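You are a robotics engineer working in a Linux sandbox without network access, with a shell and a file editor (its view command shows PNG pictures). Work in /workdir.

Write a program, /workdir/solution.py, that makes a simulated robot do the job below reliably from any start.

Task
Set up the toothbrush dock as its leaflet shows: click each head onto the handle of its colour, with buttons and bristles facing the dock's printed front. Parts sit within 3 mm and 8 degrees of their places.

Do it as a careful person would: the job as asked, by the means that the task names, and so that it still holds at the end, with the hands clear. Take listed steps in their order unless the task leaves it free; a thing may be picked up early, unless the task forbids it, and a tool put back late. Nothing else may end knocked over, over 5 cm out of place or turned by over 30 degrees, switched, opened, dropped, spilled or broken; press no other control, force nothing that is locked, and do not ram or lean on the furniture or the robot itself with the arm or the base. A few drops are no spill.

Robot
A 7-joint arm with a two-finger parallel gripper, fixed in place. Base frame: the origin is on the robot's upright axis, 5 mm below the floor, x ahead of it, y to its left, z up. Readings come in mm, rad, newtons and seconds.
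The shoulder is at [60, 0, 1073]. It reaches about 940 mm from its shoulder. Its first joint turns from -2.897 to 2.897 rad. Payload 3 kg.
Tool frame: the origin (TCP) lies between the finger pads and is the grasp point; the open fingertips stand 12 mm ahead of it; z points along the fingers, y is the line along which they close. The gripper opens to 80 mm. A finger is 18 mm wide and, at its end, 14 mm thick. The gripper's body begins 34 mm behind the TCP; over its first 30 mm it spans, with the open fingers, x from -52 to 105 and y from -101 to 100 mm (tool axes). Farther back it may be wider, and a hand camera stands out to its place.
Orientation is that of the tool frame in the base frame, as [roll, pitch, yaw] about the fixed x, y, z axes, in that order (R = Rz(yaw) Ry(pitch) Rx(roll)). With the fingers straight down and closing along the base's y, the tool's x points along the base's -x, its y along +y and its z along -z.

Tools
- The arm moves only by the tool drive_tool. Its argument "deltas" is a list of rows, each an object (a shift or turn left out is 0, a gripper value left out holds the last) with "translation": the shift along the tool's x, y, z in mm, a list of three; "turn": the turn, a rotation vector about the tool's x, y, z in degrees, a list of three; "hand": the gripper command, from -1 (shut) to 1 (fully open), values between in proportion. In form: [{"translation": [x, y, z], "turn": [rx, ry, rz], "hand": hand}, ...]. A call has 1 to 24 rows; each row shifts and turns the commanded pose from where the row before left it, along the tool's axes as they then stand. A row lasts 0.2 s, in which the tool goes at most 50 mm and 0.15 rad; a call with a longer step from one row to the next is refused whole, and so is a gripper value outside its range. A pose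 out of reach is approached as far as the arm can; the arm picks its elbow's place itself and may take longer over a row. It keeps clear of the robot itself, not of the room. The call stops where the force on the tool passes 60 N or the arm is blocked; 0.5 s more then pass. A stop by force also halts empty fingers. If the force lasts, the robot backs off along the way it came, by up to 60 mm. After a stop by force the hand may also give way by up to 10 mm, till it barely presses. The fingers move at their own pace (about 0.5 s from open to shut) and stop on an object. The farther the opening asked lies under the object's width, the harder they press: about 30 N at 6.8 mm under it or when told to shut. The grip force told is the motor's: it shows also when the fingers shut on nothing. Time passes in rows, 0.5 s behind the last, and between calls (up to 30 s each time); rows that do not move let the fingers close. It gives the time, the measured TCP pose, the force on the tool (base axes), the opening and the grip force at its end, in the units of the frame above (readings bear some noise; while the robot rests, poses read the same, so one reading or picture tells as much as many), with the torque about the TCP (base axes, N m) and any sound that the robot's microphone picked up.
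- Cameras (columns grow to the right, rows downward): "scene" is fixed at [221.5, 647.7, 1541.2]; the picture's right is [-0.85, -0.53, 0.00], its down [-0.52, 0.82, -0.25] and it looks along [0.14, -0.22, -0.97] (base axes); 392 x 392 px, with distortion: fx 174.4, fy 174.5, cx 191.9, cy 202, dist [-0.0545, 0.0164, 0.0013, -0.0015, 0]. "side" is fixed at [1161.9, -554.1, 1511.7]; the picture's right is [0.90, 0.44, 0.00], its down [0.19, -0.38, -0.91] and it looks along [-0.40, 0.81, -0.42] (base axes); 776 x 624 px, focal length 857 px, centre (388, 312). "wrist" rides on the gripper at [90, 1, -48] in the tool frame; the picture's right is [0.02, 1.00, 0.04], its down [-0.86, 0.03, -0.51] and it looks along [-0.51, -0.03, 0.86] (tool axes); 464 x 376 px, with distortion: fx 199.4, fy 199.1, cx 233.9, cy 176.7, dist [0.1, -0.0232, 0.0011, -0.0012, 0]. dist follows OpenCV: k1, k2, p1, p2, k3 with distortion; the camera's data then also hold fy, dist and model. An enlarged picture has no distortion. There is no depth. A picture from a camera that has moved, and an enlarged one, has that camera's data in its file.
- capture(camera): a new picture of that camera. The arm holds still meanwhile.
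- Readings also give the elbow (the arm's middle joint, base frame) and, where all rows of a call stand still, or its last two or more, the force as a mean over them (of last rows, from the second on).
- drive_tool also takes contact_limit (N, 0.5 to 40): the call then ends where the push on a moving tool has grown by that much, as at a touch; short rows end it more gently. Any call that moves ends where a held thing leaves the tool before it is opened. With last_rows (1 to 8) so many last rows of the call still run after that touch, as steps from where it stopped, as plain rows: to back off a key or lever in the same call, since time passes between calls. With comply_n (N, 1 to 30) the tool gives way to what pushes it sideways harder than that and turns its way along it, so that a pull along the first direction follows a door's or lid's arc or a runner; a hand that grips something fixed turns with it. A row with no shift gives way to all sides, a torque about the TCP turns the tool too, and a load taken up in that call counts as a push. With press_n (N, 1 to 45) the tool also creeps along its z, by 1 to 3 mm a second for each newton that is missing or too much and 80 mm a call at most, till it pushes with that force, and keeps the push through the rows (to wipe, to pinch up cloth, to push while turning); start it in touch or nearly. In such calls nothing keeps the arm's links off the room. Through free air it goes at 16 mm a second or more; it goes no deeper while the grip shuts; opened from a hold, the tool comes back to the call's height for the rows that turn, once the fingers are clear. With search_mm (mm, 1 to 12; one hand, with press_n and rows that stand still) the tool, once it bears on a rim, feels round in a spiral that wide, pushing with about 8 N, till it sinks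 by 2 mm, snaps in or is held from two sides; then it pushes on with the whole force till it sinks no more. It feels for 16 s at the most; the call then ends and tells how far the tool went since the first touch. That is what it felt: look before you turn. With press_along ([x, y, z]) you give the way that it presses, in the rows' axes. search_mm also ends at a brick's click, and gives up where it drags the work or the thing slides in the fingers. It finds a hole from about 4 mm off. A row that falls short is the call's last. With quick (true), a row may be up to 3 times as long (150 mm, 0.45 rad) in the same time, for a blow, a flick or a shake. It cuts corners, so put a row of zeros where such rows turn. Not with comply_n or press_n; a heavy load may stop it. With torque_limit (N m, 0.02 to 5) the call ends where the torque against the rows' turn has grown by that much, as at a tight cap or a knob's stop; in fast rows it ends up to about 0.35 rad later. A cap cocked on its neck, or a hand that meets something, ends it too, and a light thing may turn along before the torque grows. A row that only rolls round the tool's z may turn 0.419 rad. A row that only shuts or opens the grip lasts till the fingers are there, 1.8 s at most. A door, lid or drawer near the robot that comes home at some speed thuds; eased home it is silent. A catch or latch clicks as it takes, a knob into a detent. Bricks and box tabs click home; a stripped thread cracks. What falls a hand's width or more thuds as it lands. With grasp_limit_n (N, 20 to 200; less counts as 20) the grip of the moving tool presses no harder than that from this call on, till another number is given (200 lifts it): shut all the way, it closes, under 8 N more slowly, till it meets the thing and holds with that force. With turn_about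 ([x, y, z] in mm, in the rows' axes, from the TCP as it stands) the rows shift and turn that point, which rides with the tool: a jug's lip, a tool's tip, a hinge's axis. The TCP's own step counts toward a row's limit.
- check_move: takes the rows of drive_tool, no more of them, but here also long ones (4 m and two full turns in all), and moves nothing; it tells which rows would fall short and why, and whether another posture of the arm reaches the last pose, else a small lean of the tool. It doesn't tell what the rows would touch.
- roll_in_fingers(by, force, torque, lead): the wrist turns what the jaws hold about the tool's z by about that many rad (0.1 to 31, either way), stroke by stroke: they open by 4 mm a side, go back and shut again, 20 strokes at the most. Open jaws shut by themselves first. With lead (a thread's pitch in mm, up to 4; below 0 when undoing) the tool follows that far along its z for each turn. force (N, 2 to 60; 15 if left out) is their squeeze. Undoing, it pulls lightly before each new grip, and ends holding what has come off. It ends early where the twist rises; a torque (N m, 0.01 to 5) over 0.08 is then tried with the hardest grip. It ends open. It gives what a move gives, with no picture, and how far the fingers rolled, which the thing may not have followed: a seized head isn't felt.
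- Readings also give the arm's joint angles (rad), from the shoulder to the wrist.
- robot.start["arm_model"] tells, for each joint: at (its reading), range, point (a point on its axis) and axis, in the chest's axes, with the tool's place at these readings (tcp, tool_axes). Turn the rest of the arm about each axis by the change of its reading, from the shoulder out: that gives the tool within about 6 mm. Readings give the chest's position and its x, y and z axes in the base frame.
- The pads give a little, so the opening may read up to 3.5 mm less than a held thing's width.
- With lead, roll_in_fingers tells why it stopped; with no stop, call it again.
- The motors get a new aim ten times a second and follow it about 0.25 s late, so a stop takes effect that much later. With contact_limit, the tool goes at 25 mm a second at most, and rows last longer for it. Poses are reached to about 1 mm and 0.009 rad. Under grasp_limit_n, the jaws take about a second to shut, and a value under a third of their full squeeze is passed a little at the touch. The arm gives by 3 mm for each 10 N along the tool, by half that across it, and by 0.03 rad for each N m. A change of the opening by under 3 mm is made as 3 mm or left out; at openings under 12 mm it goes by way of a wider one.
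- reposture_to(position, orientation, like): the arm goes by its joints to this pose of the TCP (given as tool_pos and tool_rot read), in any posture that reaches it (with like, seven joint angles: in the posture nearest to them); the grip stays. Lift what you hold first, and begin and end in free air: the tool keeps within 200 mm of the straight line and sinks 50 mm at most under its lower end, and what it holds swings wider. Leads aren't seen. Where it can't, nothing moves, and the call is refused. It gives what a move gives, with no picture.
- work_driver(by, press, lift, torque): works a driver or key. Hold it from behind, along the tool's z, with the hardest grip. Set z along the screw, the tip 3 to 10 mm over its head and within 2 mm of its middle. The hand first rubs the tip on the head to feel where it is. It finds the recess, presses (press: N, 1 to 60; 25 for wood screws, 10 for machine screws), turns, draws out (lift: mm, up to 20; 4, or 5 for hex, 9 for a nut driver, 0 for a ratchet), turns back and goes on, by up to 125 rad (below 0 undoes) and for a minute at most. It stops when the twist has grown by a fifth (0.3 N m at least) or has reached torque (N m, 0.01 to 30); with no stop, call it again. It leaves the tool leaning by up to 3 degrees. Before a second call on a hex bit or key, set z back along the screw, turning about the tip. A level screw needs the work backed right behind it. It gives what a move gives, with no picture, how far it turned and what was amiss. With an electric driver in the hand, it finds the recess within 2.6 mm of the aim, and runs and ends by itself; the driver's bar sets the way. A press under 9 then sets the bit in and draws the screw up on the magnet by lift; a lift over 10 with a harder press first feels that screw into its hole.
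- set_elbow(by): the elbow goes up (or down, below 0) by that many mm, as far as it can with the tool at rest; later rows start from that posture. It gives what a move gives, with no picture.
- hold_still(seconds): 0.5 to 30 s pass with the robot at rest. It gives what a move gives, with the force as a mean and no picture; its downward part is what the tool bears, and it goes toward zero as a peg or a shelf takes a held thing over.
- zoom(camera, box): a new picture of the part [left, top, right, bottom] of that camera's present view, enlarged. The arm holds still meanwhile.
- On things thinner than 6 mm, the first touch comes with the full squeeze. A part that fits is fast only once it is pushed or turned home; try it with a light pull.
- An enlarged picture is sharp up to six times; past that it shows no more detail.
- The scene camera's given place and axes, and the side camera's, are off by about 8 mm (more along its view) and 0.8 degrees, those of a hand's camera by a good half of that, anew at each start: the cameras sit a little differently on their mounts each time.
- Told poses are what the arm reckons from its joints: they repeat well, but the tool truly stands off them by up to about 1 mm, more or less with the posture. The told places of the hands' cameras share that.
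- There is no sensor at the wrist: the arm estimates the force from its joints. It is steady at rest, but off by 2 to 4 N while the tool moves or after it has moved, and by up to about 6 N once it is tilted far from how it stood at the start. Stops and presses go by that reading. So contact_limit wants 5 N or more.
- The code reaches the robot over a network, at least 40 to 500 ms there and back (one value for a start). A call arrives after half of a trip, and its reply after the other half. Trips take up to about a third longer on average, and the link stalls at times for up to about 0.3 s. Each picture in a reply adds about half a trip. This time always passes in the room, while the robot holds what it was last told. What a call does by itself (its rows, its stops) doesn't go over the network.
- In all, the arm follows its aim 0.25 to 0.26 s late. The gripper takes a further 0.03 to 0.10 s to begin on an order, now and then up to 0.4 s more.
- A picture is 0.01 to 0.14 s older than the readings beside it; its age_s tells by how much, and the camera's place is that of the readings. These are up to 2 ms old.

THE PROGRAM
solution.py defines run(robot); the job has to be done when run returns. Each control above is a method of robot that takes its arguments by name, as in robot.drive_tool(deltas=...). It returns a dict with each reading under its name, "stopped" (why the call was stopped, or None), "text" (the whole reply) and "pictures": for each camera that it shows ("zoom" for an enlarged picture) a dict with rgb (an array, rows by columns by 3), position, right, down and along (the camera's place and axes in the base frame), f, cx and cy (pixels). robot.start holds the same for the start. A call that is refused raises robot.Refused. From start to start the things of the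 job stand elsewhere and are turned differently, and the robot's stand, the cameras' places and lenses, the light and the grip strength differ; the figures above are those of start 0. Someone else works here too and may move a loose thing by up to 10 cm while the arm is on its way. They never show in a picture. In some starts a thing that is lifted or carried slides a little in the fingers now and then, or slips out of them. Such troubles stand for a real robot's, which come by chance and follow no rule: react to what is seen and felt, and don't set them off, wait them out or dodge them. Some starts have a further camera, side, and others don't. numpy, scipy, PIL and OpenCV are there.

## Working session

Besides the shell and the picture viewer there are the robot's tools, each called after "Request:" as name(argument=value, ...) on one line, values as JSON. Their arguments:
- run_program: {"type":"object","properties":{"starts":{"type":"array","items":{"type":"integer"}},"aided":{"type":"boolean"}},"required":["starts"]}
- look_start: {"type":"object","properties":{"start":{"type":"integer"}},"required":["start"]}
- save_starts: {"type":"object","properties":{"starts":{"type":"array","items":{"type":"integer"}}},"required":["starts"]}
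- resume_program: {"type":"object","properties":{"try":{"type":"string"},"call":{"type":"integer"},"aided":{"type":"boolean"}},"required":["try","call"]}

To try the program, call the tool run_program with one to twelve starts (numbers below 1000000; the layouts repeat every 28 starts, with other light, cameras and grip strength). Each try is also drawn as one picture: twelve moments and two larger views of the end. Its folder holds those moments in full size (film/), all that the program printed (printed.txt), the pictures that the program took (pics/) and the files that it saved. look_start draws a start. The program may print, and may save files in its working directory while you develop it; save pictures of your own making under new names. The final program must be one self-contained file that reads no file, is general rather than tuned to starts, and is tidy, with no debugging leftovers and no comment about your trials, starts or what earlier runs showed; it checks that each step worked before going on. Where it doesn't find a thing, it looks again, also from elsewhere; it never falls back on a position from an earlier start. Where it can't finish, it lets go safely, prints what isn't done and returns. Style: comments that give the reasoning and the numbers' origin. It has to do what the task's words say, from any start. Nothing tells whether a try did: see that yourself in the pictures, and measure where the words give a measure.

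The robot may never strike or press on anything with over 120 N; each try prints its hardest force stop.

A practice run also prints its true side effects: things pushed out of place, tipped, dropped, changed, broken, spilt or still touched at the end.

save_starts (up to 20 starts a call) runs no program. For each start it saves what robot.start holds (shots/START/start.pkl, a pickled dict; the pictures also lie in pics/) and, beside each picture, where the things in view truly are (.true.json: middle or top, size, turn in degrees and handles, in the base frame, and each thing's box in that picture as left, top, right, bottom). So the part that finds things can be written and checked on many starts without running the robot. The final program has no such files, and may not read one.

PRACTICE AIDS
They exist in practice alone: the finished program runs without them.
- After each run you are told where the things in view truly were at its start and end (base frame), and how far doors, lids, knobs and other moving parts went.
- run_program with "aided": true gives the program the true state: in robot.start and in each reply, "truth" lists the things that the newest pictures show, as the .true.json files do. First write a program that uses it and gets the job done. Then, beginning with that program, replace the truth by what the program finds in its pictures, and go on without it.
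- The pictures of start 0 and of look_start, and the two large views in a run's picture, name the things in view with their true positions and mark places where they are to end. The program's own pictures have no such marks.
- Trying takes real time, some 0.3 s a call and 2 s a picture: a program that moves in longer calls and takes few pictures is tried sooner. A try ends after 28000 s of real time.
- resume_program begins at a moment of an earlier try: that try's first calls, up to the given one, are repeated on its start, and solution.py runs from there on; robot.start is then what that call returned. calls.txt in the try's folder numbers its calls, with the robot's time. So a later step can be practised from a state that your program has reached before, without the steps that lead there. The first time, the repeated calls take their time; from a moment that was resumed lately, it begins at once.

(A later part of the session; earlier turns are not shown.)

```bash
cd /workdir && ls src && wc -l src/*.py && cat build.sh && cat src/s10_core.py src/s20_shape.py src/s25_models.py
```

```text
s10_core.py
s20_shape.py
s25_models.py
s30_view.py
s35_find.py
s37_depth.py
s40_arm.py
s45_eye.py
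s50_plan.py
s55_parts.py
s60_scene.py
s70_job.py
x1.py
x2.py
x3.py
x4.py
x5.py
xbase.py
xdebug.py
   73 src/s10_core.py
  102 src/s20_shape.py
   65 src/s25_models.py
  197 src/s30_view.py
   56 src/s35_find.py
   91 src/s37_depth.py
  125 src/s40_arm.py
   45 src/s45_eye.py
  126 src/s50_plan.py
   59 src/s55_parts.py
  142 src/s60_scene.py
  148 src/s70_job.py
   19 src/x1.py
   31 src/x2.py
   65 src/x3.py
   30 src/x4.py
    9 src/x5.py
   33 src/xbase.py
   37 src/xdebug.py
 1453 total
#!/bin/bash
# ./build.sh dev | final
cd /workdir
if [ "$1" = final ]; then cat src/s[0-9]*.py | grep -v '#D$' > solution.py; else cat src/s[0-9]*.py src/xdebug.py $2 > solution.py; fi
python3 -c "import runpy; runpy.run_path('solution.py')" && wc -l solution.py
import copy
import itertools

import cv2
import numpy as np
from scipy.spatial import cKDTree
from scipy.spatial.transform import Rotation

UP = np.array([0.0, 0.0, 1.0])


# ----------------------------------------------------------------------------
# Poses: 4 x 4 matrices, in mm
# ----------------------------------------------------------------------------

def pose(place=(0, 0, 0), axes=None):
    T = np.eye(4)
    T[:3, 3] = place
    if axes is not None:
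        T[:3, :3] = axes
    return T


def turn(axis, degrees):
    return pose(axes=Rotation.from_euler(axis, degrees, degrees=True).as_matrix())


def standing(place, yaw):
    return pose(place) @ turn('z', yaw)


def twist(six):
    """The pose given by a shift and a rotation vector."""
    return pose(six[:3], Rotation.from_rotvec(six[3:6]).as_matrix())


def untwist(T):
    return np.r_[T[:3, 3], Rotation.from_matrix(T[:3, :3]).as_rotvec()]


def inverse(T):
    return pose(-T[:3, :3].T @ T[:3, 3], T[:3, :3].T)


def carry(T, points):
    return np.asarray(points, float) @ T[:3, :3].T + T[:3, 3]


def shifted(T, shift):
    return pose(shift) @ T


def heading(vector):
    return np.degrees(np.arctan2(vector[1], vector[0]))


def wrap(degrees, period=360.0):
    return (degrees + period / 2) % period - period / 2


def lean(T):
    """Degrees between a pose's z and the upright."""
    return np.degrees(np.arccos(np.clip(T[2, 2], -1, 1)))


def norm(vectors):
    return np.linalg.norm(vectors, axis=-1)


def unit(vectors):
    return vectors / np.maximum(norm(vectors), 1e-9)[..., None]


# ----------------------------------------------------------------------------
# Shapes: skins stretched over rings of points
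# ----------------------------------------------------------------------------

def oval(rx, ry, z, count=32):
    angle = np.arange(count) * 2 * np.pi / count
    return np.c_[rx * np.cos(angle), ry * np.sin(angle), np.full(count, float(z))]


def oblong(hx, hy, z, corner=0.0):
    """A rectangle by its half sizes, with corners of the given radius."""
    steps = (0, 30, 60, 90) if corner else (0,)
    return np.array([[sx * (hx - corner) + corner * np.cos(np.radians(90 * k + a)),
                      sy * (hy - corner) + corner * np.sin(np.radians(90 * k + a)), z]
                     for k, (sx, sy) in enumerate(((1, 1), (-1, 1), (-1, -1), (1, -1)))
                     for a in steps])


def lathe(profile, at=(0, 0, 0), count=32):
    """Rings of a round thing from (radius, height) pairs: up the outside, then inward."""
    return np.array([oval(r, r, z, count) for r, z in profile]) + at


def block(profile, at=(0, 0, 0)):
    return np.array([oblong(*level) for level in profile]) + at


def spread_over(quad, spacing=3.0):
    a, b, c, d = quad
    across, along = (int(max(norm(u), norm(v)) / spacing) + 2 for u, v in ((b - a, c - d), (d - a, c - b)))
    return np.linspace(np.linspace(a, b, across), np.linspace(d, c, across), along).reshape(-1, 3)


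def thinned(points, cell):
    return points[np.unique(np.round(points / cell), axis=0, return_index=True)[1]]


class Shape:
    """Skins, each (paint, rings), kept as faces that hide things and as points on edges."""

    def __init__(self, *skins, spacing=1.5, creases=False, front=()):
        self.front = np.reshape(front, (-1, 3))    # points on the white mark that tells the front
        quads, marks = [], []
        for paint, rings in skins:
            ahead = np.roll(rings, -1, axis=1)
            normal = unit(np.cross(ahead[1:] - rings[:-1], rings[1:] - ahead[:-1]))
            quads.append(np.stack([rings[:-1], ahead[:-1], ahead[1:], rings[1:]], 2).reshape(-1, 4, 3))
            # Past an open end there is no face; the end itself is a border of the paint.
            nothing = np.zeros_like(normal[:1])
            below, above = np.r_[nothing, normal], np.r_[normal, nothing]
            outward = below + above
            outward[0], outward[-1] = rings[0] - rings[1], rings[-1] - rings[-2]
            beside = np.roll(normal, 1, axis=1)
            for edges in ((rings, ahead, below, above, outward),
                          (rings[:-1], rings[1:], beside, normal, beside + normal)):
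                a, b, one, other, out = (e.reshape(-1, 3) for e in edges)
                count = np.ceil(norm(b - a) / spacing - 0.05).astype(int)
                k = np.repeat(np.arange(len(a)), count)
                share = (np.arange(len(k)) - (np.cumsum(count) - count)[k] + 0.5) / count[k]
                marks.append((a[k] + share[:, None] * (b - a)[k], unit(b - a)[k], one[k], other[k],
                              unit(out)[k], np.full(len(k), paint, object)))
        self.quads = np.concatenate(quads)
        self.points, self.along, self.one, self.other, self.outward, self.paint = (
            np.concatenate(column) for column in zip(*marks))
        self.crease = (np.sum(self.one * self.other, 1) < 0.5) & creases
        self.low, self.high = self.points.min(0), self.points.max(0)
        self.cloud = thinned(np.concatenate([self.points, *map(spread_over, self.quads)]), 3)

    def outline(self, eye):
        """Indices of the edge points that show as a contour from eye (own frame)."""
        sight = eye - self.points
        one, other = np.sum(sight * self.one, 1) > 0, np.sum(sight * self.other, 1) > 0
        return np.flatnonzero((one != other) | (one & self.crease))


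class Body:
    """A shape at a pose and a scale."""

    def __init__(self, shape, T=None, scale=1.0):
        self.shape, self.T, self.scale = shape, T, scale

    def at(self, points):
        return carry(self.T, np.asarray(points, float) * self.scale)

    def own(self, points):
        return carry(inverse(self.T), points) / self.scale

    def moved(self, T, growth=0.0):
        twin = copy.copy(self)
        twin.T, twin.scale = T, self.scale * (1 + growth)
        return twin

    def cloud(self):
        return self.at(self.shape.cloud)

    def middle(self):
        return self.at((self.shape.low + self.shape.high) / 2)

    def corners(self):
        return self.at(list(itertools.product(*zip(self.shape.low, self.shape.high))))


# ----------------------------------------------------------------------------
# The product, measured from enlarged pictures for a dock 310 mm long. The whole
# set shares one scale, which is measured anew in each run. Every frame has its
# origin under the thing's middle, z up, and the front toward -y.
# ----------------------------------------------------------------------------

PLATE = 20.0       # the dock's top
TRAY_FLOOR = 4.0   # the tray's floor over the counter


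def collar(x, y, inner, outer, top, foot=PLATE):
    return lathe([(outer, foot), (outer, top - 0.6), (outer - 0.6, top), (inner + 0.6, top),
                  (inner, top - 0.6), (inner, foot)], (x, y, 0), 48)


def facing_front(profile, height):
    """Rings of a round thing whose axis points to the front at this height."""
    return carry(pose((0, 0, height)) @ turn('x', 90), lathe(profile, count=24))


DOCK = Shape(
    ('unused', block([(155, 55, 0), (155, 55, PLATE), (0, 0, PLATE)])),
    ('light', collar(-112, 0, 25.5, 29.5, 28)),
    ('teal', collar(-45, 10, 14.7, 19, 42)),
    ('pink', collar(10, 10, 14.7, 19, 42)),
    ('light', collar(128, -22, 13.7, 17, 34)),
    ('light', block([(23.8, 12.8, PLATE), (23.8, 12.8, 29.2), (23, 12, 30), (20.6, 9.6, 30),
                     (19.8, 8.8, 29.2), (19.8, 8.8, PLATE)], (62, -33, 0))),
    ('light', block([(24.9, 12.9, PLATE), (24.9, 12.9, 26.5), (23.9, 11.9, 28), (0, 0, 28)], (76, 24, 0))),
    *[('any', lathe([(2.35, 28), (2.35, 44), (1.2, 46), (0, 46)], (x, 24, 0), 16)) for x in (64, 88)],
    spacing=3)


def head_shape(paint):
    return Shape(
        (paint, lathe([(0, 0), (6.9, 0), (7, 24), (3.6, 42), (3.2, 55)])),
        (paint, facing_front([(0, -3.5), (5.3, -3.5), (6.5, -2), (6.5, 2.7), (0, 2.7)], 60)),
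        ('any', facing_front([(5.4, 2.7), (5.4, 9.3), (0, 9.3)], 60)),
        spacing=1, front=[(x, y, 60 + z) for x, z in ((-4.5, 0), (-3, 3.5), (0, 4.5), (3, 3.5), (4.5, 0))
                          for y in (-5.5, -8)])


def handle_shape(paint):
    return Shape(
        (paint, lathe([(0, 0), (12.5, 0), (14, 2), (14, 95), (12.5, 108), (9, 121), (8, 122), (0, 122)])),
        ('any', lathe([(2.5, 122), (2.5, 141.5), (1.2, 144), (0, 144)], count=16)),
        ('any', carry(pose((0, 0, 68)) @ turn('x', 90), block([(5, 22, 13), (5, 22, 14.6), (0, 0, 14.6)]))),
        front=[(x, -14.6, z) for x in (-3, 0, 3) for z in (52, 60, 68)])


CUP = Shape(('blue', lathe([(0, 0), (23, 0), (28.3, 72), (0, 72)], count=48)))
FLOSS = Shape(('orange', block([(0.1, 0.1, 0, 0.1), (16, 5, 0, 0.5), (18.2, 7.2, 0.8, 2.2), (19, 8, 3, 3),
                                (19, 8, 41, 3), (18.2, 7.2, 43.2, 2.2), (16, 5, 44, 0.5), (0.1, 0.1, 44, 0.1)])))
TUBE = Shape(('any', np.array([oval(0, 0, 0), oval(13, 13, 0), oval(13.2, 13, 20), oval(13.8, 12, 38.4)])),
             ('green', np.array([oval(13.8, 12, 38.4), oval(16.9, 7.3, 72), oval(19.4, 2.3, 105.3)])),
             ('any', np.array([oval(19.4, 2.3, 105.3), oval(20, 1, 112), oval(0, 0, 112)])))
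COVER = Shape(('any', block([(28, 16, 0), (28, 16, 82), (0, 0, 82)])), creases=True)

# A finger with its pad's face at y = 0, in the tool's axes; a little oversize, since it
# serves to mask what the finger hides.
FINGER = Shape(('unused', np.array([oblong(hx, (y1 - y0) / 2, z) + (0, (y0 + y1) / 2, 0) for hx, y0, y1, z in (
    (12, 7, 27, -34), (12, 7, 27, -22), (12, 15, 27, -21.9), (10.5, 8, 17, -7.1), (10, -0.8, 16, -7),
    (10, -0.8, 16, 13), (0, 8, 8, 13))])), spacing=20)
```

```bash
cd /workdir && cat src/s30_view.py src/s35_find.py
```

```text
# ----------------------------------------------------------------------------
# Pictures, and fitting shapes to their edges
# ----------------------------------------------------------------------------

# Hue, hue tolerance (degrees) and least saturation of each plastic. The tolerances
# leave room for a colour cast yet keep neighbouring hues and pale stone apart.
HUES = {'yellow': (47, 14, 0.55), 'orange': (24, 14, 0.58), 'pink': (346, 23, 0.27),
        'teal': (178, 25, 0.38), 'blue': (218, 16, 0.38), 'green': (115, 28, 0.28)}


def tint(rgb, paint):
    """How deeply each pixel (values 0 to 255) has this plastic's hue; 1 at its least saturation."""
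    hsv = cv2.cvtColor(np.float32(rgb), cv2.COLOR_RGB2HSV)
    hue, tolerance, saturation = HUES[paint]
    return (np.clip((tolerance - abs(wrap(hsv[..., 0] - hue))) / 6 + 0.5, 0, 1)
            * np.clip((hsv[..., 2] - 22) / 16, 0, 1) * hsv[..., 1] / saturation)


def sample(image, uv):
    """Pixel values at an array (rows, columns, 2) of places."""
    uv = np.float32(uv)
    return np.concatenate([cv2.remap(image, uv[k:k + 30000], None, cv2.INTER_LINEAR,
                                     borderMode=cv2.BORDER_REPLICATE)
                           for k in range(0, len(uv), 30000)])  # remap's limit on rows


class View:
    """An enlarged (hence undistorted) picture with its camera."""

    def __init__(self, picture, mount=np.eye(4), fingers=()):
        self.rgb = cv2.GaussianBlur(np.float32(picture['rgb']), (0, 0), 0.8)
        self.size = np.array(self.rgb.shape[1::-1])
        self.white = np.percentile(self.rgb.max(2), 97)
        self.f = picture['f']
        self.centre = np.array([picture['cx'], picture['cy']]) - 0.5  # told from the pixels' corner
        self.matrix = np.array([[self.f, 0, self.centre[0]], [0, self.f, self.centre[1]], [0, 0, 1]])
        self.told = pose(picture['position'],
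                         np.c_[picture['right'], picture['down'], picture['along']])
        self.T = self.told @ mount
        self.fingers = list(fingers)
        self.masks = {}

    @property
    def eye(self):
        return self.T[:3, 3]

    def project(self, points, T=None):
        local = carry(inverse(self.T if T is None else T), points)
        depth = np.maximum(local[..., 2], 1.0)
        return local[..., :2] / depth[..., None] * self.f + self.centre, depth

    def ray(self, uv):
        flat = (np.asarray(uv, float) - self.centre) / self.f
        return unit(np.concatenate([flat, np.ones_like(flat[..., :1])], -1) @ self.T[:3, :3].T)

    def on_level(self, uv, z):
        ray = self.ray(uv)
        return self.eye + ray * ((z - self.eye[2]) / ray[..., 2:])

    def inside(self, uv, border=2):
        return np.all((uv >= border) & (uv <= self.size - 1 - border), -1)

    def mask(self, paint):
        if paint not in self.masks:
            self.masks[paint] = np.clip(4 * tint(self.rgb, paint) - 3.5, 0, 1)
        return self.masks[paint]

    def shows(self, points, bodies, slack=1.0):
        """Which points are in the picture and not over `slack` mm behind a body or finger."""
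        uv, depth = self.project(points)
        seen = self.inside(uv) & (depth > 1)
        for body in [*bodies, *self.fingers]:
            box = self.project(body.corners())[0]
            near = np.flatnonzero(seen & np.all((uv >= box.min(0) - 1) & (uv <= box.max(0) + 1), 1))
            if not len(near):
                continue
            quad, far = self.project(body.at(body.shape.quads))
            one, other = quad[:, 2] - quad[:, 0], quad[:, 3] - quad[:, 1]
            facing = (one[:, 0] * other[:, 1] < one[:, 1] * other[:, 0]) & (far.min(1) > 1)
            quad, far = quad[facing], far[facing]
            low, high, (u, v) = quad.min(1), quad.max(1), uv[near].T[..., None]
            i, j = np.nonzero((u >= low[:, 0]) & (u <= high[:, 0]) & (v >= low[:, 1]) & (v <= high[:, 1]))
            for triangle in ([0, 1, 2], [0, 2, 3]):
                spokes = quad[j][:, triangle] - uv[near[i], None]
                a, b = np.roll(spokes, -1, 1), np.roll(spokes, -2, 1)
                share = a[..., 1] * b[..., 0] - a[..., 0] * b[..., 1]
                hit = share.sum(1) / np.maximum((share / far[j][:, triangle]).sum(1), 1e-12)
                covers = np.all(share >= 0, 1) & (share.sum(1) > 1e-6) & (hit < depth[near[i]] - slack)
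                seen[near[i[covers]]] = False
        return seen


class Edges:
    """A body's contour points in a view, each with the picture's edge found across it."""

    def __init__(self, view, body, others, reach):
        shape = body.shape
        k = shape.outline(body.own(view.eye))
        k = k[shape.paint[k] != 'unused']
        k = k[view.shows(body.at(shape.points[k]), [body, *others])]
        uv, depth = view.project(body.at(shape.points[k]))
        along = view.project(body.at(shape.points[k] + 0.1 * shape.along[k]))[0] - uv
        out = view.project(body.at(shape.points[k] + 0.1 * shape.outward[k]))[0] - uv
        # An edge that points at the camera crowds its points: weigh them by the length shown.
        shown = np.minimum(norm(along) * depth / view.f / 0.1, 1)
        along = unit(along)
        across = along[:, ::-1] * [1, -1]
        across *= np.where(np.sum(across * out, 1) < 0, -1, 1)[:, None]
        offset, trust = np.zeros((2, len(k)))
        if len(k):
            half = int(np.clip(reach * view.f / np.median(depth), 2, 70))
            offset, trust = self.search(view, uv, along, across, half, shape.paint[k])
        self.view, self.index, self.across, self.shown = view, k, across, shown
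        self.found = uv + offset[:, None] * across
        self.weight = trust * shown * view.inside(self.found)
        self.mm = depth / view.f

    @staticmethod
    def search(view, uv, along, across, half, paints):
        """The sub-pixel offset of the best edge on each line, and how far to trust it."""
        steps = np.arange(-half - 4, half + 5)
        line = uv[:, None] + steps[None, :, None] * across[:, None]
        rgb = np.mean([sample(view.rgb, line + side * along[:, None]) for side in (-1.5, 0, 1.5)], 0)
        change = np.gradient(rgb, axis=1)
        slope = norm(change)
        gate = np.ones_like(slope)
        for paint in set(paints):
            rows = paints == paint
            if paint in HUES:    # the colour has to end there, though glancing light pales it first
                share = tint(rgb[rows], paint)
                inner = np.maximum(np.roll(share, 2, 1), np.roll(share, 4, 1))
                outer = np.minimum(np.roll(share, -2, 1), np.roll(share, -4, 1))
                gate[rows] = np.clip(2.5 * (1 - outer / (inner + 1e-6)), 0, 1) * np.clip(4 * inner - 2, 0, 1)
            elif paint == 'light':    # white on the dark plate
                gate[rows] = change[rows].sum(2) < 0
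        peak = (slope >= np.roll(slope, 1, 1)) & (slope > np.roll(slope, -1, 1)) & (abs(steps) <= half)
        strength = gate * peak * slope / (slope + 6)    # picture grain makes slopes of 1 to 2
        best = np.argmax(strength * (1 - 0.4 * (steps / half) ** 2), 1).clip(1, len(steps) - 2)
        rows = np.arange(len(uv))
        a, b, c = (slope[rows, best + d] for d in (-1, 0, 1))
        fine = np.clip(0.5 * (c - a) / np.maximum(2 * b - a - c, 1e-6), -0.5, 0.5)
        return steps[best] + fine, np.clip(2 * strength[rows, best] - 0.3, 0, 1)

    def misses(self, body, camera=None):
        """By how many mm each contour point misses its edge."""
        uv = self.view.project(body.at(body.shape.points[self.index]), camera)[0]
        return np.sum((uv - self.found) * self.across, 1) * self.mm


def solve(misses, weight, x, spread, tolerance, rounds=4):
    """Robust least squares; each x is expected to lie within its spread of zero."""
    for _ in range(rounds):
        miss = misses(x)
        slope = np.array([(misses(x + step) - miss) / 1e-3 for step in np.diag(spread) * 1e-3]).T
        # Neighbouring points share their errors, so about ten of them count as one.
        w = weight / (1 + (miss / tolerance) ** 2) ** 2 / tolerance ** 2 / 10
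        normal = slope.T @ (w[:, None] * slope) + np.eye(len(x))
        x = x - spread * np.linalg.solve(normal, slope.T @ (w * miss) + x / spread)
    return x


def fit(body, views, others, spread, reaches=(4, 2, 1, 0.7), frame=None):
    """The body moved onto the edges of the views.

    spread: how far it may be off in shift (3, mm), turn (3, rad) and relative scale,
    along the axes of `frame` (by default level axes through its foot)."""
    frame = pose(body.T[:3, 3]) if frame is None else frame
    spread = np.array(spread, float)
    free = np.flatnonzero(spread)

    def trial(x):
        full = np.zeros(7)
        full[free] = x
        return body.moved(frame @ twist(full) @ inverse(frame) @ body.T, full[6])

    def misses(x):
        moved = trial(x)
        return np.concatenate([e.misses(moved) for e in edges])

    x = np.zeros(len(free))
    for reach in reaches:
        edges = [Edges(view, trial(x), others, reach) for view in views]
        x = solve(misses, np.concatenate([e.weight for e in edges]), x, spread[free], 0.7 * reach)
    return trial(x)


def agreement(body, views, others, within=0.8):
    """The share of a body's visible contour that has an edge of the right kind close by."""
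    met = total = 0.0
    for view in views:
        edges = Edges(view, body, others, 1.5 * within)
        close = abs(edges.misses(body)) < np.maximum(within, 1.2 * edges.mm)
        met += np.sum(np.minimum(2 * edges.weight, edges.shown) * close)
        total += np.sum(edges.shown)
    return met / (total + 8)    # a handful of points proves nothing


# ----------------------------------------------------------------------------
# Finding things in pictures
# ----------------------------------------------------------------------------

def blobs(view, paint, least=12):
    """Middles and areas of the patches of one colour, largest first."""
    _, _, stats, middles = cv2.connectedComponentsWithStats(np.uint8(view.mask(paint) > 0.5))
    areas = stats[:, cv2.CC_STAT_AREA]
    return [(middles[k], areas[k]) for k in 1 + np.argsort(-areas[1:])[:12] if areas[k] >= least]


def find_dock(view, scale=1.0):
    """(agreement, dock) from one view, by the pair of coloured sockets.

    One view cannot tell size from distance, so the dock's scale has to be given."""
    best = (0.0, None)
    for (pink, a), (teal, b) in itertools.product(blobs(view, 'pink'), blobs(view, 'teal')):
        rays = view.ray([pink, teal])
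        gap = norm(pink - teal) / np.sqrt(max(a, b))    # 55 mm apart, about 35 mm across
        if not (0.3 < a / b < 3.3 and 0.6 < gap < 3 and rays[:, 2].max() < -0.1):
            continue
        rays /= -rays[:, 2:]
        pink_at, teal_at = view.eye + rays * 55 * scale / norm(rays[0] - rays[1])
        dock = Body(DOCK, standing(pink_at, heading(pink_at - teal_at)) @ pose(np.multiply((-10, -10, -34), scale)), scale)
        dock = fit(dock, [view], [], (20, 20, 30, 0, 0, 0.1, 0), (8, 5, 3, 2))
        best = max(best, (agreement(dock, [view], []), dock), key=lambda found: found[0])
    return best


def calibrate(views, dock):
    """The hand camera's true seat, and the dock, such that all views agree on the dock.

    The told seat is some 5 mm and half a degree off, far more than the seats' play."""
    def trial(x):
        return twist(x[:6]), Body(DOCK, dock.T @ twist(x[6:12]), dock.scale * (1 + x[12]))

    def misses(x):
        mount, body = trial(x)
        return np.concatenate([e.misses(body, e.view.told @ mount) for e in edges])

    edges = []
    for view in views:    # each view finds its edges by a fit of its own
        alone = fit(dock, [view], [], (10, 10, 10, 0.02, 0.02, 0.05, 0), (9, 7, 5, 3, 2, 1))
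        if agreement(alone, [view], []) < 0.6:
            alone = fit(find_dock(view, dock.scale)[1] or alone, [view], [], (5, 5, 5, 0.02, 0.02, 0.02, 0))
        if agreement(alone, [view], []) > 0.6:
            edges.append(Edges(view, alone, [], 0.8))
    if len(edges) < 4:
        raise Trouble('the dock shows in too few views to calibrate the hand camera')
    x = np.zeros(13)
    spread = np.array([5, 5, 6, 0.01, 0.01, 0.01, 20, 20, 20, 0.001, 0.001, 0.1, 0.1])
    for tolerance in (10, 3, 1):
        x = solve(misses, np.concatenate([e.weight for e in edges]), x, spread, tolerance)
    return trial(x)
```

```bash
cd /workdir && cat src/s37_depth.py src/s40_arm.py src/s45_eye.py
```

```text
def relief(views, nearest=130, farthest=900):
    """Points in space for the edges and print of the first view, by matching the others to it.

    The views are sidesteps in several directions, so repeated print cannot match falsely
    in all of them. Plain surfaces give no points, but their borders do."""
    first, size = views[0], tuple(map(int, views[0].size))
    details = [view.rgb - cv2.GaussianBlur(view.rgb, (0, 0), 3) for view in views]
    baseline = max(norm(view.eye - first.eye) for view in views)
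    nearness = np.arange(1 / farthest, 1 / nearest, 1 / (first.f * baseline))    # a pixel a step
    cost = np.zeros((len(nearness), size[1], size[0]), np.float32)
    for view, detail in zip(views[1:], details[1:]):
        T = inverse(view.T) @ first.T
        for layer, near in zip(cost, nearness):
            H = view.matrix @ (T[:3, :3] + near * np.outer(T[:3, 3], UP)) @ np.linalg.inv(first.matrix)
            warped = cv2.warpPerspective(detail, H, size, flags=cv2.INTER_LINEAR | cv2.WARP_INVERSE_MAP)
            layer += cv2.blur(cv2.transform(cv2.absdiff(warped, details[0]), np.ones((1, 3))), (5, 5))
    best, least = cost.argmin(0), cost.min(0)
    cost[abs(np.arange(len(cost), dtype=np.int16)[:, None, None] - np.int16(best)) <= 4] = np.inf
    sure = (least < 0.7 * cost.min(0)) & (best > 0) & (best < len(cost) - 1)
    steps = cv2.filterSpeckles(np.int16(np.where(sure, best, -9)), -9, 40, 1)[0]
    v, u = np.nonzero(steps > 0)
    points = carry(first.T, np.c_[(np.c_[u, v] - first.centre) / first.f, np.ones(len(u))]
                   / nearness[steps[v, u], None])
    shared = sum(view.shows(points, []).astype(int) for view in views[1:]) >= len(views) - 2
    return points[shared], first.rgb[v[shared], u[shared]]


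def apart(points, bodies, distance):
    """Which points lie at least this far from all the bodies."""
    cloud = np.concatenate([body.cloud() for body in bodies])
    return cKDTree(cloud).query(points, distance_upper_bound=distance)[0] > distance


def crowds(points, radius, count):
    """The places, seen from above, where most points lie within about this radius."""
    points, places = thinned(points, 3), []
    while len(points) > 8 and len(places) < count:
        tree = cKDTree(points[:, :2])
        place = points[np.argmax(tree.query_ball_point(points[:, :2], radius, return_length=True)), :2]
        for _ in range(3):
            near = norm(points[:, :2] - place) <= 1.3 * radius
            place = points[near, :2].mean(0)
        places.append(place)
        points = points[~near]
    return places


def whiteness(part, views, others):
    """From 0 to 1: how white the views are where the part's front would show its white mark."""
    marks = part.at(part.shape.front)
    values = [0.1] * max(len(marks), 1)    # a hidden front is likelier than one of plain plastic
    for view in views:
        uv = view.project(marks[view.shows(marks, [part, *others], 2)])[0]
        if len(uv):
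            rgb = sample(view.rgb, uv[None])
            values.extend((np.minimum(rgb.min(2) / view.white, 1) * np.maximum(1 - tint(rgb, part.paint), 0))[0])
    return np.mean(values)


def likeness(part, views, others, within=0.8):
    return agreement(part, views, others, within) * (0.9 + whiteness(part, views, others))


def spun(body, views, others, spread, reach=6):
    """(likeness, body) of the best fit over all turns about the body's own axis."""
    turns = [body.moved(body.T @ turn('z', yaw)) for yaw in range(0, body.period, 15)]
    turns.sort(key=lambda trial: -likeness(trial, views, others, reach / 3))
    fits = [fit(trial, views, others, spread, (reach, reach / 2, 1.5, 0.8)) for trial in turns[:4]]
    return max(((likeness(trial, views, others), trial) for trial in fits), key=lambda found: found[0])


def find_standing(part, cloud, views, others, dock):
    """(likeness, part) for the upright place that suits the part best."""
    points, colours = cloud
    radius, _, height = part.shape.high * part.scale
    rise = (points[:, 2] - dock.T[2, 3]) / height
    if part.paint:
        points = points[(tint(colours[None], part.paint)[0] > 1) & (rise > 0.25) & (rise < 1.5)]
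    else:    # the clear cover has no colour, but the edges of its top show
        points = points[(rise > 0.85) & (rise < 1.4)]
    best = (0.0, None)
    for place in crowds(points[apart(points, others, 8)], radius, 3 if part.paint else 5):
        x, y, _ = dock.own((*place, 0))
        body = part.moved(pose(dock.at((x, y, PLATE if np.all(np.abs((x, y)) < DOCK.high[:2]) else TRAY_FLOOR))))
        if part.period != 180:    # nearly round, so it can be centred before its turn is known
            body = fit(body, views, others, (8, 8, 2, 0, 0, 0, 0), (12, 8, 5))
        found = spun(body, views, others, (5, 5, 2, 0, 0, 0.2, 0), 9 if part.period == 180 else 4)
        best = max(best, found, key=lambda found: found[0])
    return best


# ----------------------------------------------------------------------------
# The arm
# ----------------------------------------------------------------------------

class Trouble(Exception):
    """A step did not work out; the message says how."""


def hand_pose(place, yaw, tilt=0.0):
    """Fingers down and the camera looking along `yaw`; tilt swings the fingers that way."""
    return standing(place, yaw) @ turn('y', 180 - tilt)


class Arm:
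    """Moves by absolute poses, and a model of what the arm can reach."""

    def __init__(self, robot):
        self.robot, self.reply = robot, robot.start
        self.aim = self.T    # rows add to the commanded pose, which differs a little from the told one
        self.opening = self.width
        model = robot.start['arm_model']
        joints, axes = np.array(model['point']), np.array(model['axis'])
        self.shoulder = robot.start['chest position'] + joints[0]
        self.upper, self.fore = norm(joints[3] - joints[1]), norm(joints[4] - joints[3])
        self.crank = np.arccos(unit(joints[4] - joints[3]) @ axes[4])
        hand = model['tcp'] - joints[5]
        self.hand_length = hand @ axes[6]
        self.hand_offset = norm(hand - self.hand_length * axes[6])
        self.roll_range = np.degrees(model['range'][6])

    @property
    def T(self):
        return pose(self.reply['tool_pos'], Rotation.from_euler('xyz', self.reply['tool_rot']).as_matrix())

    @property
    def width(self):
        return self.reply['width']

    @property
    def force(self):
        return np.array(self.reply.get('mean force', self.reply['force']))

    def bearing(self, place):
        return heading(place - self.shoulder)

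    def wrist(self, T):
        """With the elbow up: the wrist's centre, the forearm's axis, and the way from there to the hand."""
        z = T[:3, 2]
        root = T[:3, 3] - self.hand_length * z
        forearm = unit((root - self.shoulder) * [1, 1, 0])
        for _ in range(4):
            aside = unit(forearm - (forearm @ z) * z)
            centre = root - self.hand_offset * aside
            span = centre - self.shoulder
            length = norm(span)
            corner = (self.fore ** 2 + length ** 2 - self.upper ** 2) / (2 * self.fore * length)
            rise = np.arcsin(span[2] / length) - np.arccos(np.clip(corner, -1, 1)) - self.crank
            forearm = unit(span * [1, 1, 0]) * np.cos(rise) + UP * np.sin(rise)
        return centre, forearm, aside

    def spare(self, T):
        """Room to the nearest limit of stretch (mm) or of a wrist joint (degrees); under 0: none."""
        centre, forearm, aside = self.wrist(T)
        length = norm(centre - self.shoulder)
        bend = np.degrees(np.arccos(forearm @ T[:3, 2]))
        roll = np.degrees(np.arctan2(aside @ T[:3, 1], -aside @ T[:3, 0]))
        low, high = self.roll_range
        return min(self.upper + self.fore - 4 - length,
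                   # Nearer, the arm folds up and the elbow swings out behind.
                   (centre - self.shoulder) @ unit((T[:3, 3] - self.shoulder) * [1, 1, 0]) - 240,
                   bend - 15,        # a straight wrist is singular
                   (high - low) / 2 - 10 - abs(wrap(roll - (high + low) / 2)))

    def between(self, A, B, step=25.0, swing=0.13):
        """Poses from A (left out) to B, rolling the way round that the last joint allows."""
        ends = []
        for T in (A, B):
            axis = np.cross(-UP, T[:3, 2])
            tilt = unit(axis) * np.arctan2(norm(axis), -T[2, 2])
            middle = self.bearing(T[:3, 3]) - self.roll_range.mean()
            yaw = middle + wrap(heading(Rotation.from_rotvec(-tilt).apply(-T[:3, 0])) - middle)
            ends.append(np.r_[T[:3, 3], tilt, yaw])
        change = ends[1] - ends[0]
        angle = norm(change[3:6]) + abs(np.radians(change[6]))
        count = int(max(norm(change[:3]) / step, angle / swing)) + 1
        return [twist(s[:6]) @ hand_pose((0, 0, 0), s[6]) for s in np.linspace(*ends, count + 1)[1:]]

    def drive(self, poses, **options):
        """One row for each pose. Tells whether all of them ran."""
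        for first in range(0, len(poses), 24):
            rows = []
            for T in poses[first:first + 24]:
                step = untwist(inverse(self.aim) @ T)
                rows.append({'translation': step[:3].tolist(), 'turn': np.degrees(step[3:]).tolist()})
                self.aim = T
            self.reply = self.robot.drive_tool(deltas=rows, **options)
            if self.reply['stopped'] or 'out of reach' in self.reply['text']:
                self.aim = self.T
                return False
        return True

    def follow(self, poses, **options):
        if not self.drive(poses, **options):
            raise Trouble(f"a move ended early ({self.reply['stopped'] or 'out of reach'})")

    def move(self, goal):
        return self.drive(self.between(self.aim, goal))

    def go(self, goal, step=25.0, **options):
        self.follow(self.between(self.aim, goal, step), **options)

    def ease(self, goal, stages=4, **options):
        """A short move through free air, in stages that even out the reckoning of the aim.

        The joints come to rest up to 0.7 mm off at the tool, anew each time, so each stage's
        miss counts only by its share of the mean."""
        for k in range(stages):
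            self.aim = self.aim @ twist(untwist(inverse(self.aim) @ self.T) / (k + 1))
            self.go(shifted(goal, UP * 1.3 * (stages - 1 - k)), step=10, **options)

    def jaws(self, opening, **options):
        self.opening = float(np.clip(opening, 0, 80))
        self.reply = self.robot.drive_tool(deltas=[{'hand': self.opening / 40 - 1}, {}, {}], **options)


class Eye:
    """The hand camera."""

    def __init__(self, arm):
        self.arm, self.lens = arm, arm.robot.start['pictures']['wrist']
        self.seat = inverse(arm.T) @ View(self.lens).told
        self.size = np.array(self.lens['rgb'].shape[1::-1])
        self.mount = np.eye(4)    # from the told seat to the true one

    def view(self, points=None, border=4):
        """An enlarged picture round these points, or the whole field without distortion."""
        arm, low, high = self.arm, np.zeros(2), self.size
        if points is not None:
            local = carry(inverse(arm.T @ self.seat @ self.mount), points)
            flat = np.clip(local[:, :2] / np.maximum(local[:, 2:], 1), -1.4, 1.4)
            bend = 1 + self.lens['dist'][0] * norm(flat) ** 2 + self.lens['dist'][1] * norm(flat) ** 4
            uv = flat * bend[:, None] * self.lens['f'] + [self.lens['cx'], self.lens['cy']]
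            # Past six times there is no more detail.
            half = self.size / 2 * np.clip(np.max((np.ptp(uv, axis=0) + 2 * border) / self.size), 1 / 6, 1)
            middle = np.clip((uv.min(0) + uv.max(0)) / 2, half, self.size - half)
            low, high = np.maximum(middle - half, 0), np.minimum(middle + half, self.size)
        reply = arm.robot.zoom(camera='wrist', box=np.r_[low, high].tolist())
        fingers = [Body(FINGER, arm.T @ turn('z', side) @ pose((0, arm.width / 2, 0))) for side in (0, 180)]
        return View(reply['pictures']['zoom'], self.mount, fingers)

    def round_about(self, place, radius):
        """A picture that reaches this many mm to either side of a place."""
        return self.view(place + np.outer((-radius, radius), self.arm.T[:3, 1]))

    def stance(self, place, yaw, slant, distance, room):
        """A hand pose that sees `place` along `yaw`, about `slant` degrees off the upright.

        Where that is out of reach or not free, the hand leans, backs away or lets the place
        move off the picture's middle, as little as will do. None if nothing does."""
        out = turn('z', self.arm.bearing(place))
        changes = itertools.product(range(-25, 45, 5), range(0, 20, 5), range(0, 200, 40))
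        for outward, off, back in sorted(changes, key=lambda c: abs(c[0]) + c[1] + c[2] / 8):
            T = out @ turn('y', -outward) @ inverse(out) @ hand_pose((0, 0, 0), yaw, slant - 25)
            sight = (T @ turn('y', -25 - off))[:3, 2]    # the fingers show at 56 degrees
            T[:3, 3] = place - sight * (distance + back) - T[:3, :3] @ self.seat[:3, 3]
            if self.arm.spare(T) > 3 and room.clearance(T, self.arm.opening) > 20:
                return T
        return None
```

```bash
cd /workdir && cat src/s50_plan.py src/s55_parts.py
```

```text
# ----------------------------------------------------------------------------
# Planning: how to hold a part, and which way to take it
# ----------------------------------------------------------------------------

# The hand as boxes (low and high corner) in the tool's axes: the underside, the body, the
# box at its back, the camera with its bracket, the flange. From the told spans and pictures.
HAND = np.array([[(-21, -101, -44), (21, 101, -34)], [(-32, -101, -150), (32, 101, -44)],
                 [(-52, -17, -85), (-30, 17, -39)], [(30, -18, -85), (112, 18, -39)],
                 [(-46, -46, -215), (46, 46, -100)]])
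HOVER = 45.0    # this far over a grip the hand stops to look, and a part is out of any seat
REGRIP = 2.0    # the cost of a second grip; passing something at 10 mm costs as much


def fingers(opening):
    """Boxes of both fingers: the tip with its pad, the shank, the root."""
    one = np.array([[(-9, 0, -6), (9, 15, 12)], [(-10, 8, -12), (10, 19, -6)],
                    [(-10, 8, -18), (10, 23, -12)], [(-11, 8, -34), (11, 26.5, -18)]])
    return np.r_[one + (0, opening / 2, 0), -(one + (0, opening / 2, 0)) * (1, 1, -1)]


def gap(boxes, points, most=25):
    """The least distance from points to boxes, counted up to `most`; under 0 for a point inside."""
    points = points[np.all((points > boxes.min((0, 1)) - most) & (points < boxes.max((0, 1)) + most), 1)]
    for a, b in boxes:
        over = abs(points - (a + b) / 2) - abs(b - a) / 2
        over = over[over.max(1) < most]
        most = np.min(norm(np.maximum(over, 0)) + np.minimum(over.max(1), 0), initial=most)
    return most


class Grip:
    """The hand's pose in a part's frame, the part's width there, and the opening to come in with."""

    def __init__(self, T, width, opening, cost=0.0):
        self.T, self.width, self.opening, self.cost = T, width, opening, cost


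class Room:
    """What the hand has to keep clear of: the counter, known bodies and the clutter's points."""

    def __init__(self, arm, counter, bodies, clutter):
        self.arm, self.counter, self.clutter = arm, counter, clutter
        self.cloud = np.concatenate([body.cloud() for body in bodies])

    def clearance(self, T, opening, load=()):
        """Free mm round the hand and the boxes of what it holds, counted up to 25."""
        boxes = np.array([*HAND, *fingers(opening), *load])
        lows = T[2, 3] + np.minimum(boxes[:, 0] * T[2, :3], boxes[:, 1] * T[2, :3]).sum(1)
        known, clutter = (points[(points[:, 2] > lows.min() - 25) & (abs(points[:, 0] - T[0, 3]) < 250)
                                 & (abs(points[:, 1] - T[1, 3]) < 250)] for points in (self.cloud, self.clutter))
        # The wrist's two joints make a lump of about 80 mm round their centre.
        unsure = min(gap(boxes, carry(inverse(T), clutter), 50),
                     np.min(norm(clutter - self.arm.wrist(T)[0]), initial=np.inf) - 80)
        return min(gap(boxes, carry(inverse(T), known)), unsure / 2,    # clutter is known less well
                   (lows.min() - self.counter) * 2, lows[:len(HAND)].min() - self.counter - PLATE)

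    def risk(self, T, opening, rise=HOVER):
        """The cost of bringing the hand straight down to T; infinite if it cannot be done."""
        spare = min(self.arm.spare(T), self.arm.spare(shifted(T, rise * UP)))
        clear = 25
        for height in (0, 20, 45, 80):
            if spare < 2 or clear < 2:
                return np.inf
            clear = min(clear, self.clearance(shifted(T, height * UP), opening))
        return 20 / clear + 10 / spare if clear >= 2 else np.inf

    def within_reach(self, T):
        inward = unit((self.arm.shoulder - T[:3, 3]) * [1, 1, 0])
        for pull in sorted(range(-120, 200, 5), key=abs):
            if self.arm.spare(shifted(T, inward * pull)) >= 2:
                return shifted(T, inward * pull)
        return T

    def route(self, start, goal, opening, load=()):
        """Poses that go up, across and down to the goal, as low as is safe."""
        best = (np.inf, None)
        for rise, bow in sorted(itertools.product(range(0, 250, 20), (0, 50, 100)), key=sum):
            cost = rise + bow
            if cost >= best[0]:
                break
            level = max(start[2, 3], goal[2, 3]) + rise
            one, other = (shifted(T, (level - T[2, 3]) * UP) for T in (start, goal))
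            across = self.arm.between(one, other, 20, 0.1)
            across = [shifted(T, unit((self.arm.shoulder - T[:3, 3]) * [1, 1, 0])
                              * min(bow, 20 * (k + 1), 20 * (len(across) - 1 - k)))
                      for k, T in enumerate(across)]
            poses = []
            for leg in (self.arm.between(start, one, 20), across, self.arm.between(other, goal, 20)):
                for T in leg:
                    poses.append(self.within_reach(T))
                    # Straight up and down was checked when the grip was chosen.
                    if cost < best[0] and (leg is across or np.any(poses[-1] != T)):
                        cost += max(20 - self.clearance(poses[-1], opening, load), 0) ** 3 / 10
                poses.append(poses[-1])    # a pause, or the lagging arm would cut the corner
            best = min(best, (cost, poses), key=lambda way: way[0])
        return best[1]

    def options(self, grips, places, rise=HOVER):
        """(cost, grip) of the grips that are free with the part at one of these places, best first."""
        costs = ((grip.cost + self.risk(T @ grip.T, grip.opening, rise), grip) for T in places for grip in grips)
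        return sorted((option for option in costs if option[0] < np.inf), key=lambda option: option[0])

    def best_move(self, options, places, rise=HOVER):
        best = (np.inf, None, None)
        for (cost, grip), T in itertools.product(options, places):
            if cost + 1 < best[0]:    # no risk is much under 1
                move = (cost + self.risk(T @ grip.T, grip.opening, rise), grip, T)
                best = min(best, move, key=lambda move: move[0])
        return best

    def plan(self, part, taking, goals, rests):
        """(cost, grip, place) of the part's next move: to a goal, or first to one of the rests.

        A part that stands turned the wrong way may have no grip that is free at both ends.
        It is then set down at a rest, turned as suits, and taken anew."""
        best = self.best_move(taking, goals, part.rise)
        if taking and best[0] > taking[0][0] + REGRIP + 3:
            giving = self.options(part.grips, goals, part.rise)
            for rest in rests:
                cost, grip, _ = self.best_move(taking[:8], [rest])
                if cost < best[0]:
                    cost += REGRIP + self.best_move(giving[:8], [rest])[0]
                    best = min(best, (cost, grip, rest), key=lambda move: move[0])
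        return best


@dataclasses.dataclass(eq=False)
class Part(Body):
    """A part of the set. Places and sizes are at scale 1; T is None while it is not found."""

    name: str
    shape: Shape
    paint: str
    seat: tuple              # its foot's place on the dock
    depth: float             # how far it goes into or onto that seat
    holds: list              # (hand yaws, the pads' middle, the width there, cost) in its own frame
    rests: list              # places on the dock where it stands safely, turned any way
    period: int = 360        # the turn after which it looks the same
    squeeze: float = 200     # N; 200 is the full grip, 20 the lightest
    push: float = 14         # N, the most that seating it may take
    rise: float = HOVER      # from how high it has to come straight down to its seat
    base: 'Part' = None      # the handle that it clicks onto
    T: np.ndarray = None
    scale: float = 1.0

    def grips(self):
        grips = []
        for yaws, middle, width, cost in self.holds:
            for yaw, tilt in itertools.product(yaws, range(-60, 61, 10)):
                # The pads' middle lies 3 mm ahead of the TCP.
                T = hand_pose(np.multiply(middle, self.scale), yaw, tilt) @ pose((0, 0, -3))
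                if gap(HAND, carry(inverse(T), self.shape.cloud * self.scale), 4) > 3:
                    grips.append(Grip(T, width * self.scale, width * self.scale + 7, cost + (tilt / 25) ** 2))
        return grips


def leaflet_steps():
    """The parts, grouped by the leaflet's steps 2 to 6; within a step their order is free."""
    faces, sides, all_round = (0, 180), (90, 270), range(0, 360, 15)
    plate = [(-112, 0, PLATE), (-20, -33, PLATE)]

    # A head is held by its disc; off the pads' middle, if a neighbour stands close.
    head = ([(faces, (x, -2.9, 59), 12.8, abs(x) / 2) for x in (0, -4, 4)]
            + [(sides, (0, y, 59), 13, 1 + abs(y) / 2) for y in (0, -5, 5)])
    spares = [Part(f'{side} yellow head', head_shape('yellow'), 'yellow', (x, 24, 28), 18, head, plate, push=25)
              for side, x in (('right', 88), ('left', 64))]
    cover = Part('cover', COVER, None, (76, 24, PLATE), 8,
                 [(faces, (x, 0, 74), 33.4, abs(x) / 15) for x in (0, -15, 15)] + [(sides, (0, 0, 74), 57.4, 0.5)],
                 [(-112, 0, 28)], period=180, squeeze=25, push=35, rise=95)
    floss = Part('floss box', FLOSS, 'orange', (62, -33, PLATE), 10,
                 [(faces, (x, 0, 36), 16, abs(x) / 10) for x in (0, -13, 13)] + [(sides, (0, 0, 37), 38, 1)],
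                 plate, period=180, squeeze=35)
    tube = Part('toothpaste tube', TUBE, 'green', (128, -22, PLATE), 14,
                [(faces, (0, 0, 90), 12.5, 0), (faces, (0, 0, 100), 9.5, 2)], plate, period=180, squeeze=20)
    cup = Part('cup', CUP, 'blue', (-112, 0, PLATE), 8, [(all_round[::2], (0, 0, 64), 56.6, 0)], [(-112, 0, PLATE)],
               period=45, squeeze=20)
    handles = [Part(f'{paint} handle', handle_shape(paint), paint, (x, 10, PLATE), 22,
                    [(all_round, (0, 0, 104), 28, 0), (all_round, (0, 0, 112), 26.5, 1)],    # above the button
                    [(x, 10, PLATE)]) for paint, x in (('teal', -45), ('pink', 10))]
    heads = [Part(f'{handle.paint} head', head_shape(handle.paint), handle.paint, (*handle.seat[:2], PLATE + 122),
                  22, head, plate, push=46, base=handle) for handle in handles]
    return [spares, [cover], [tube, floss, cup], handles, heads]
```

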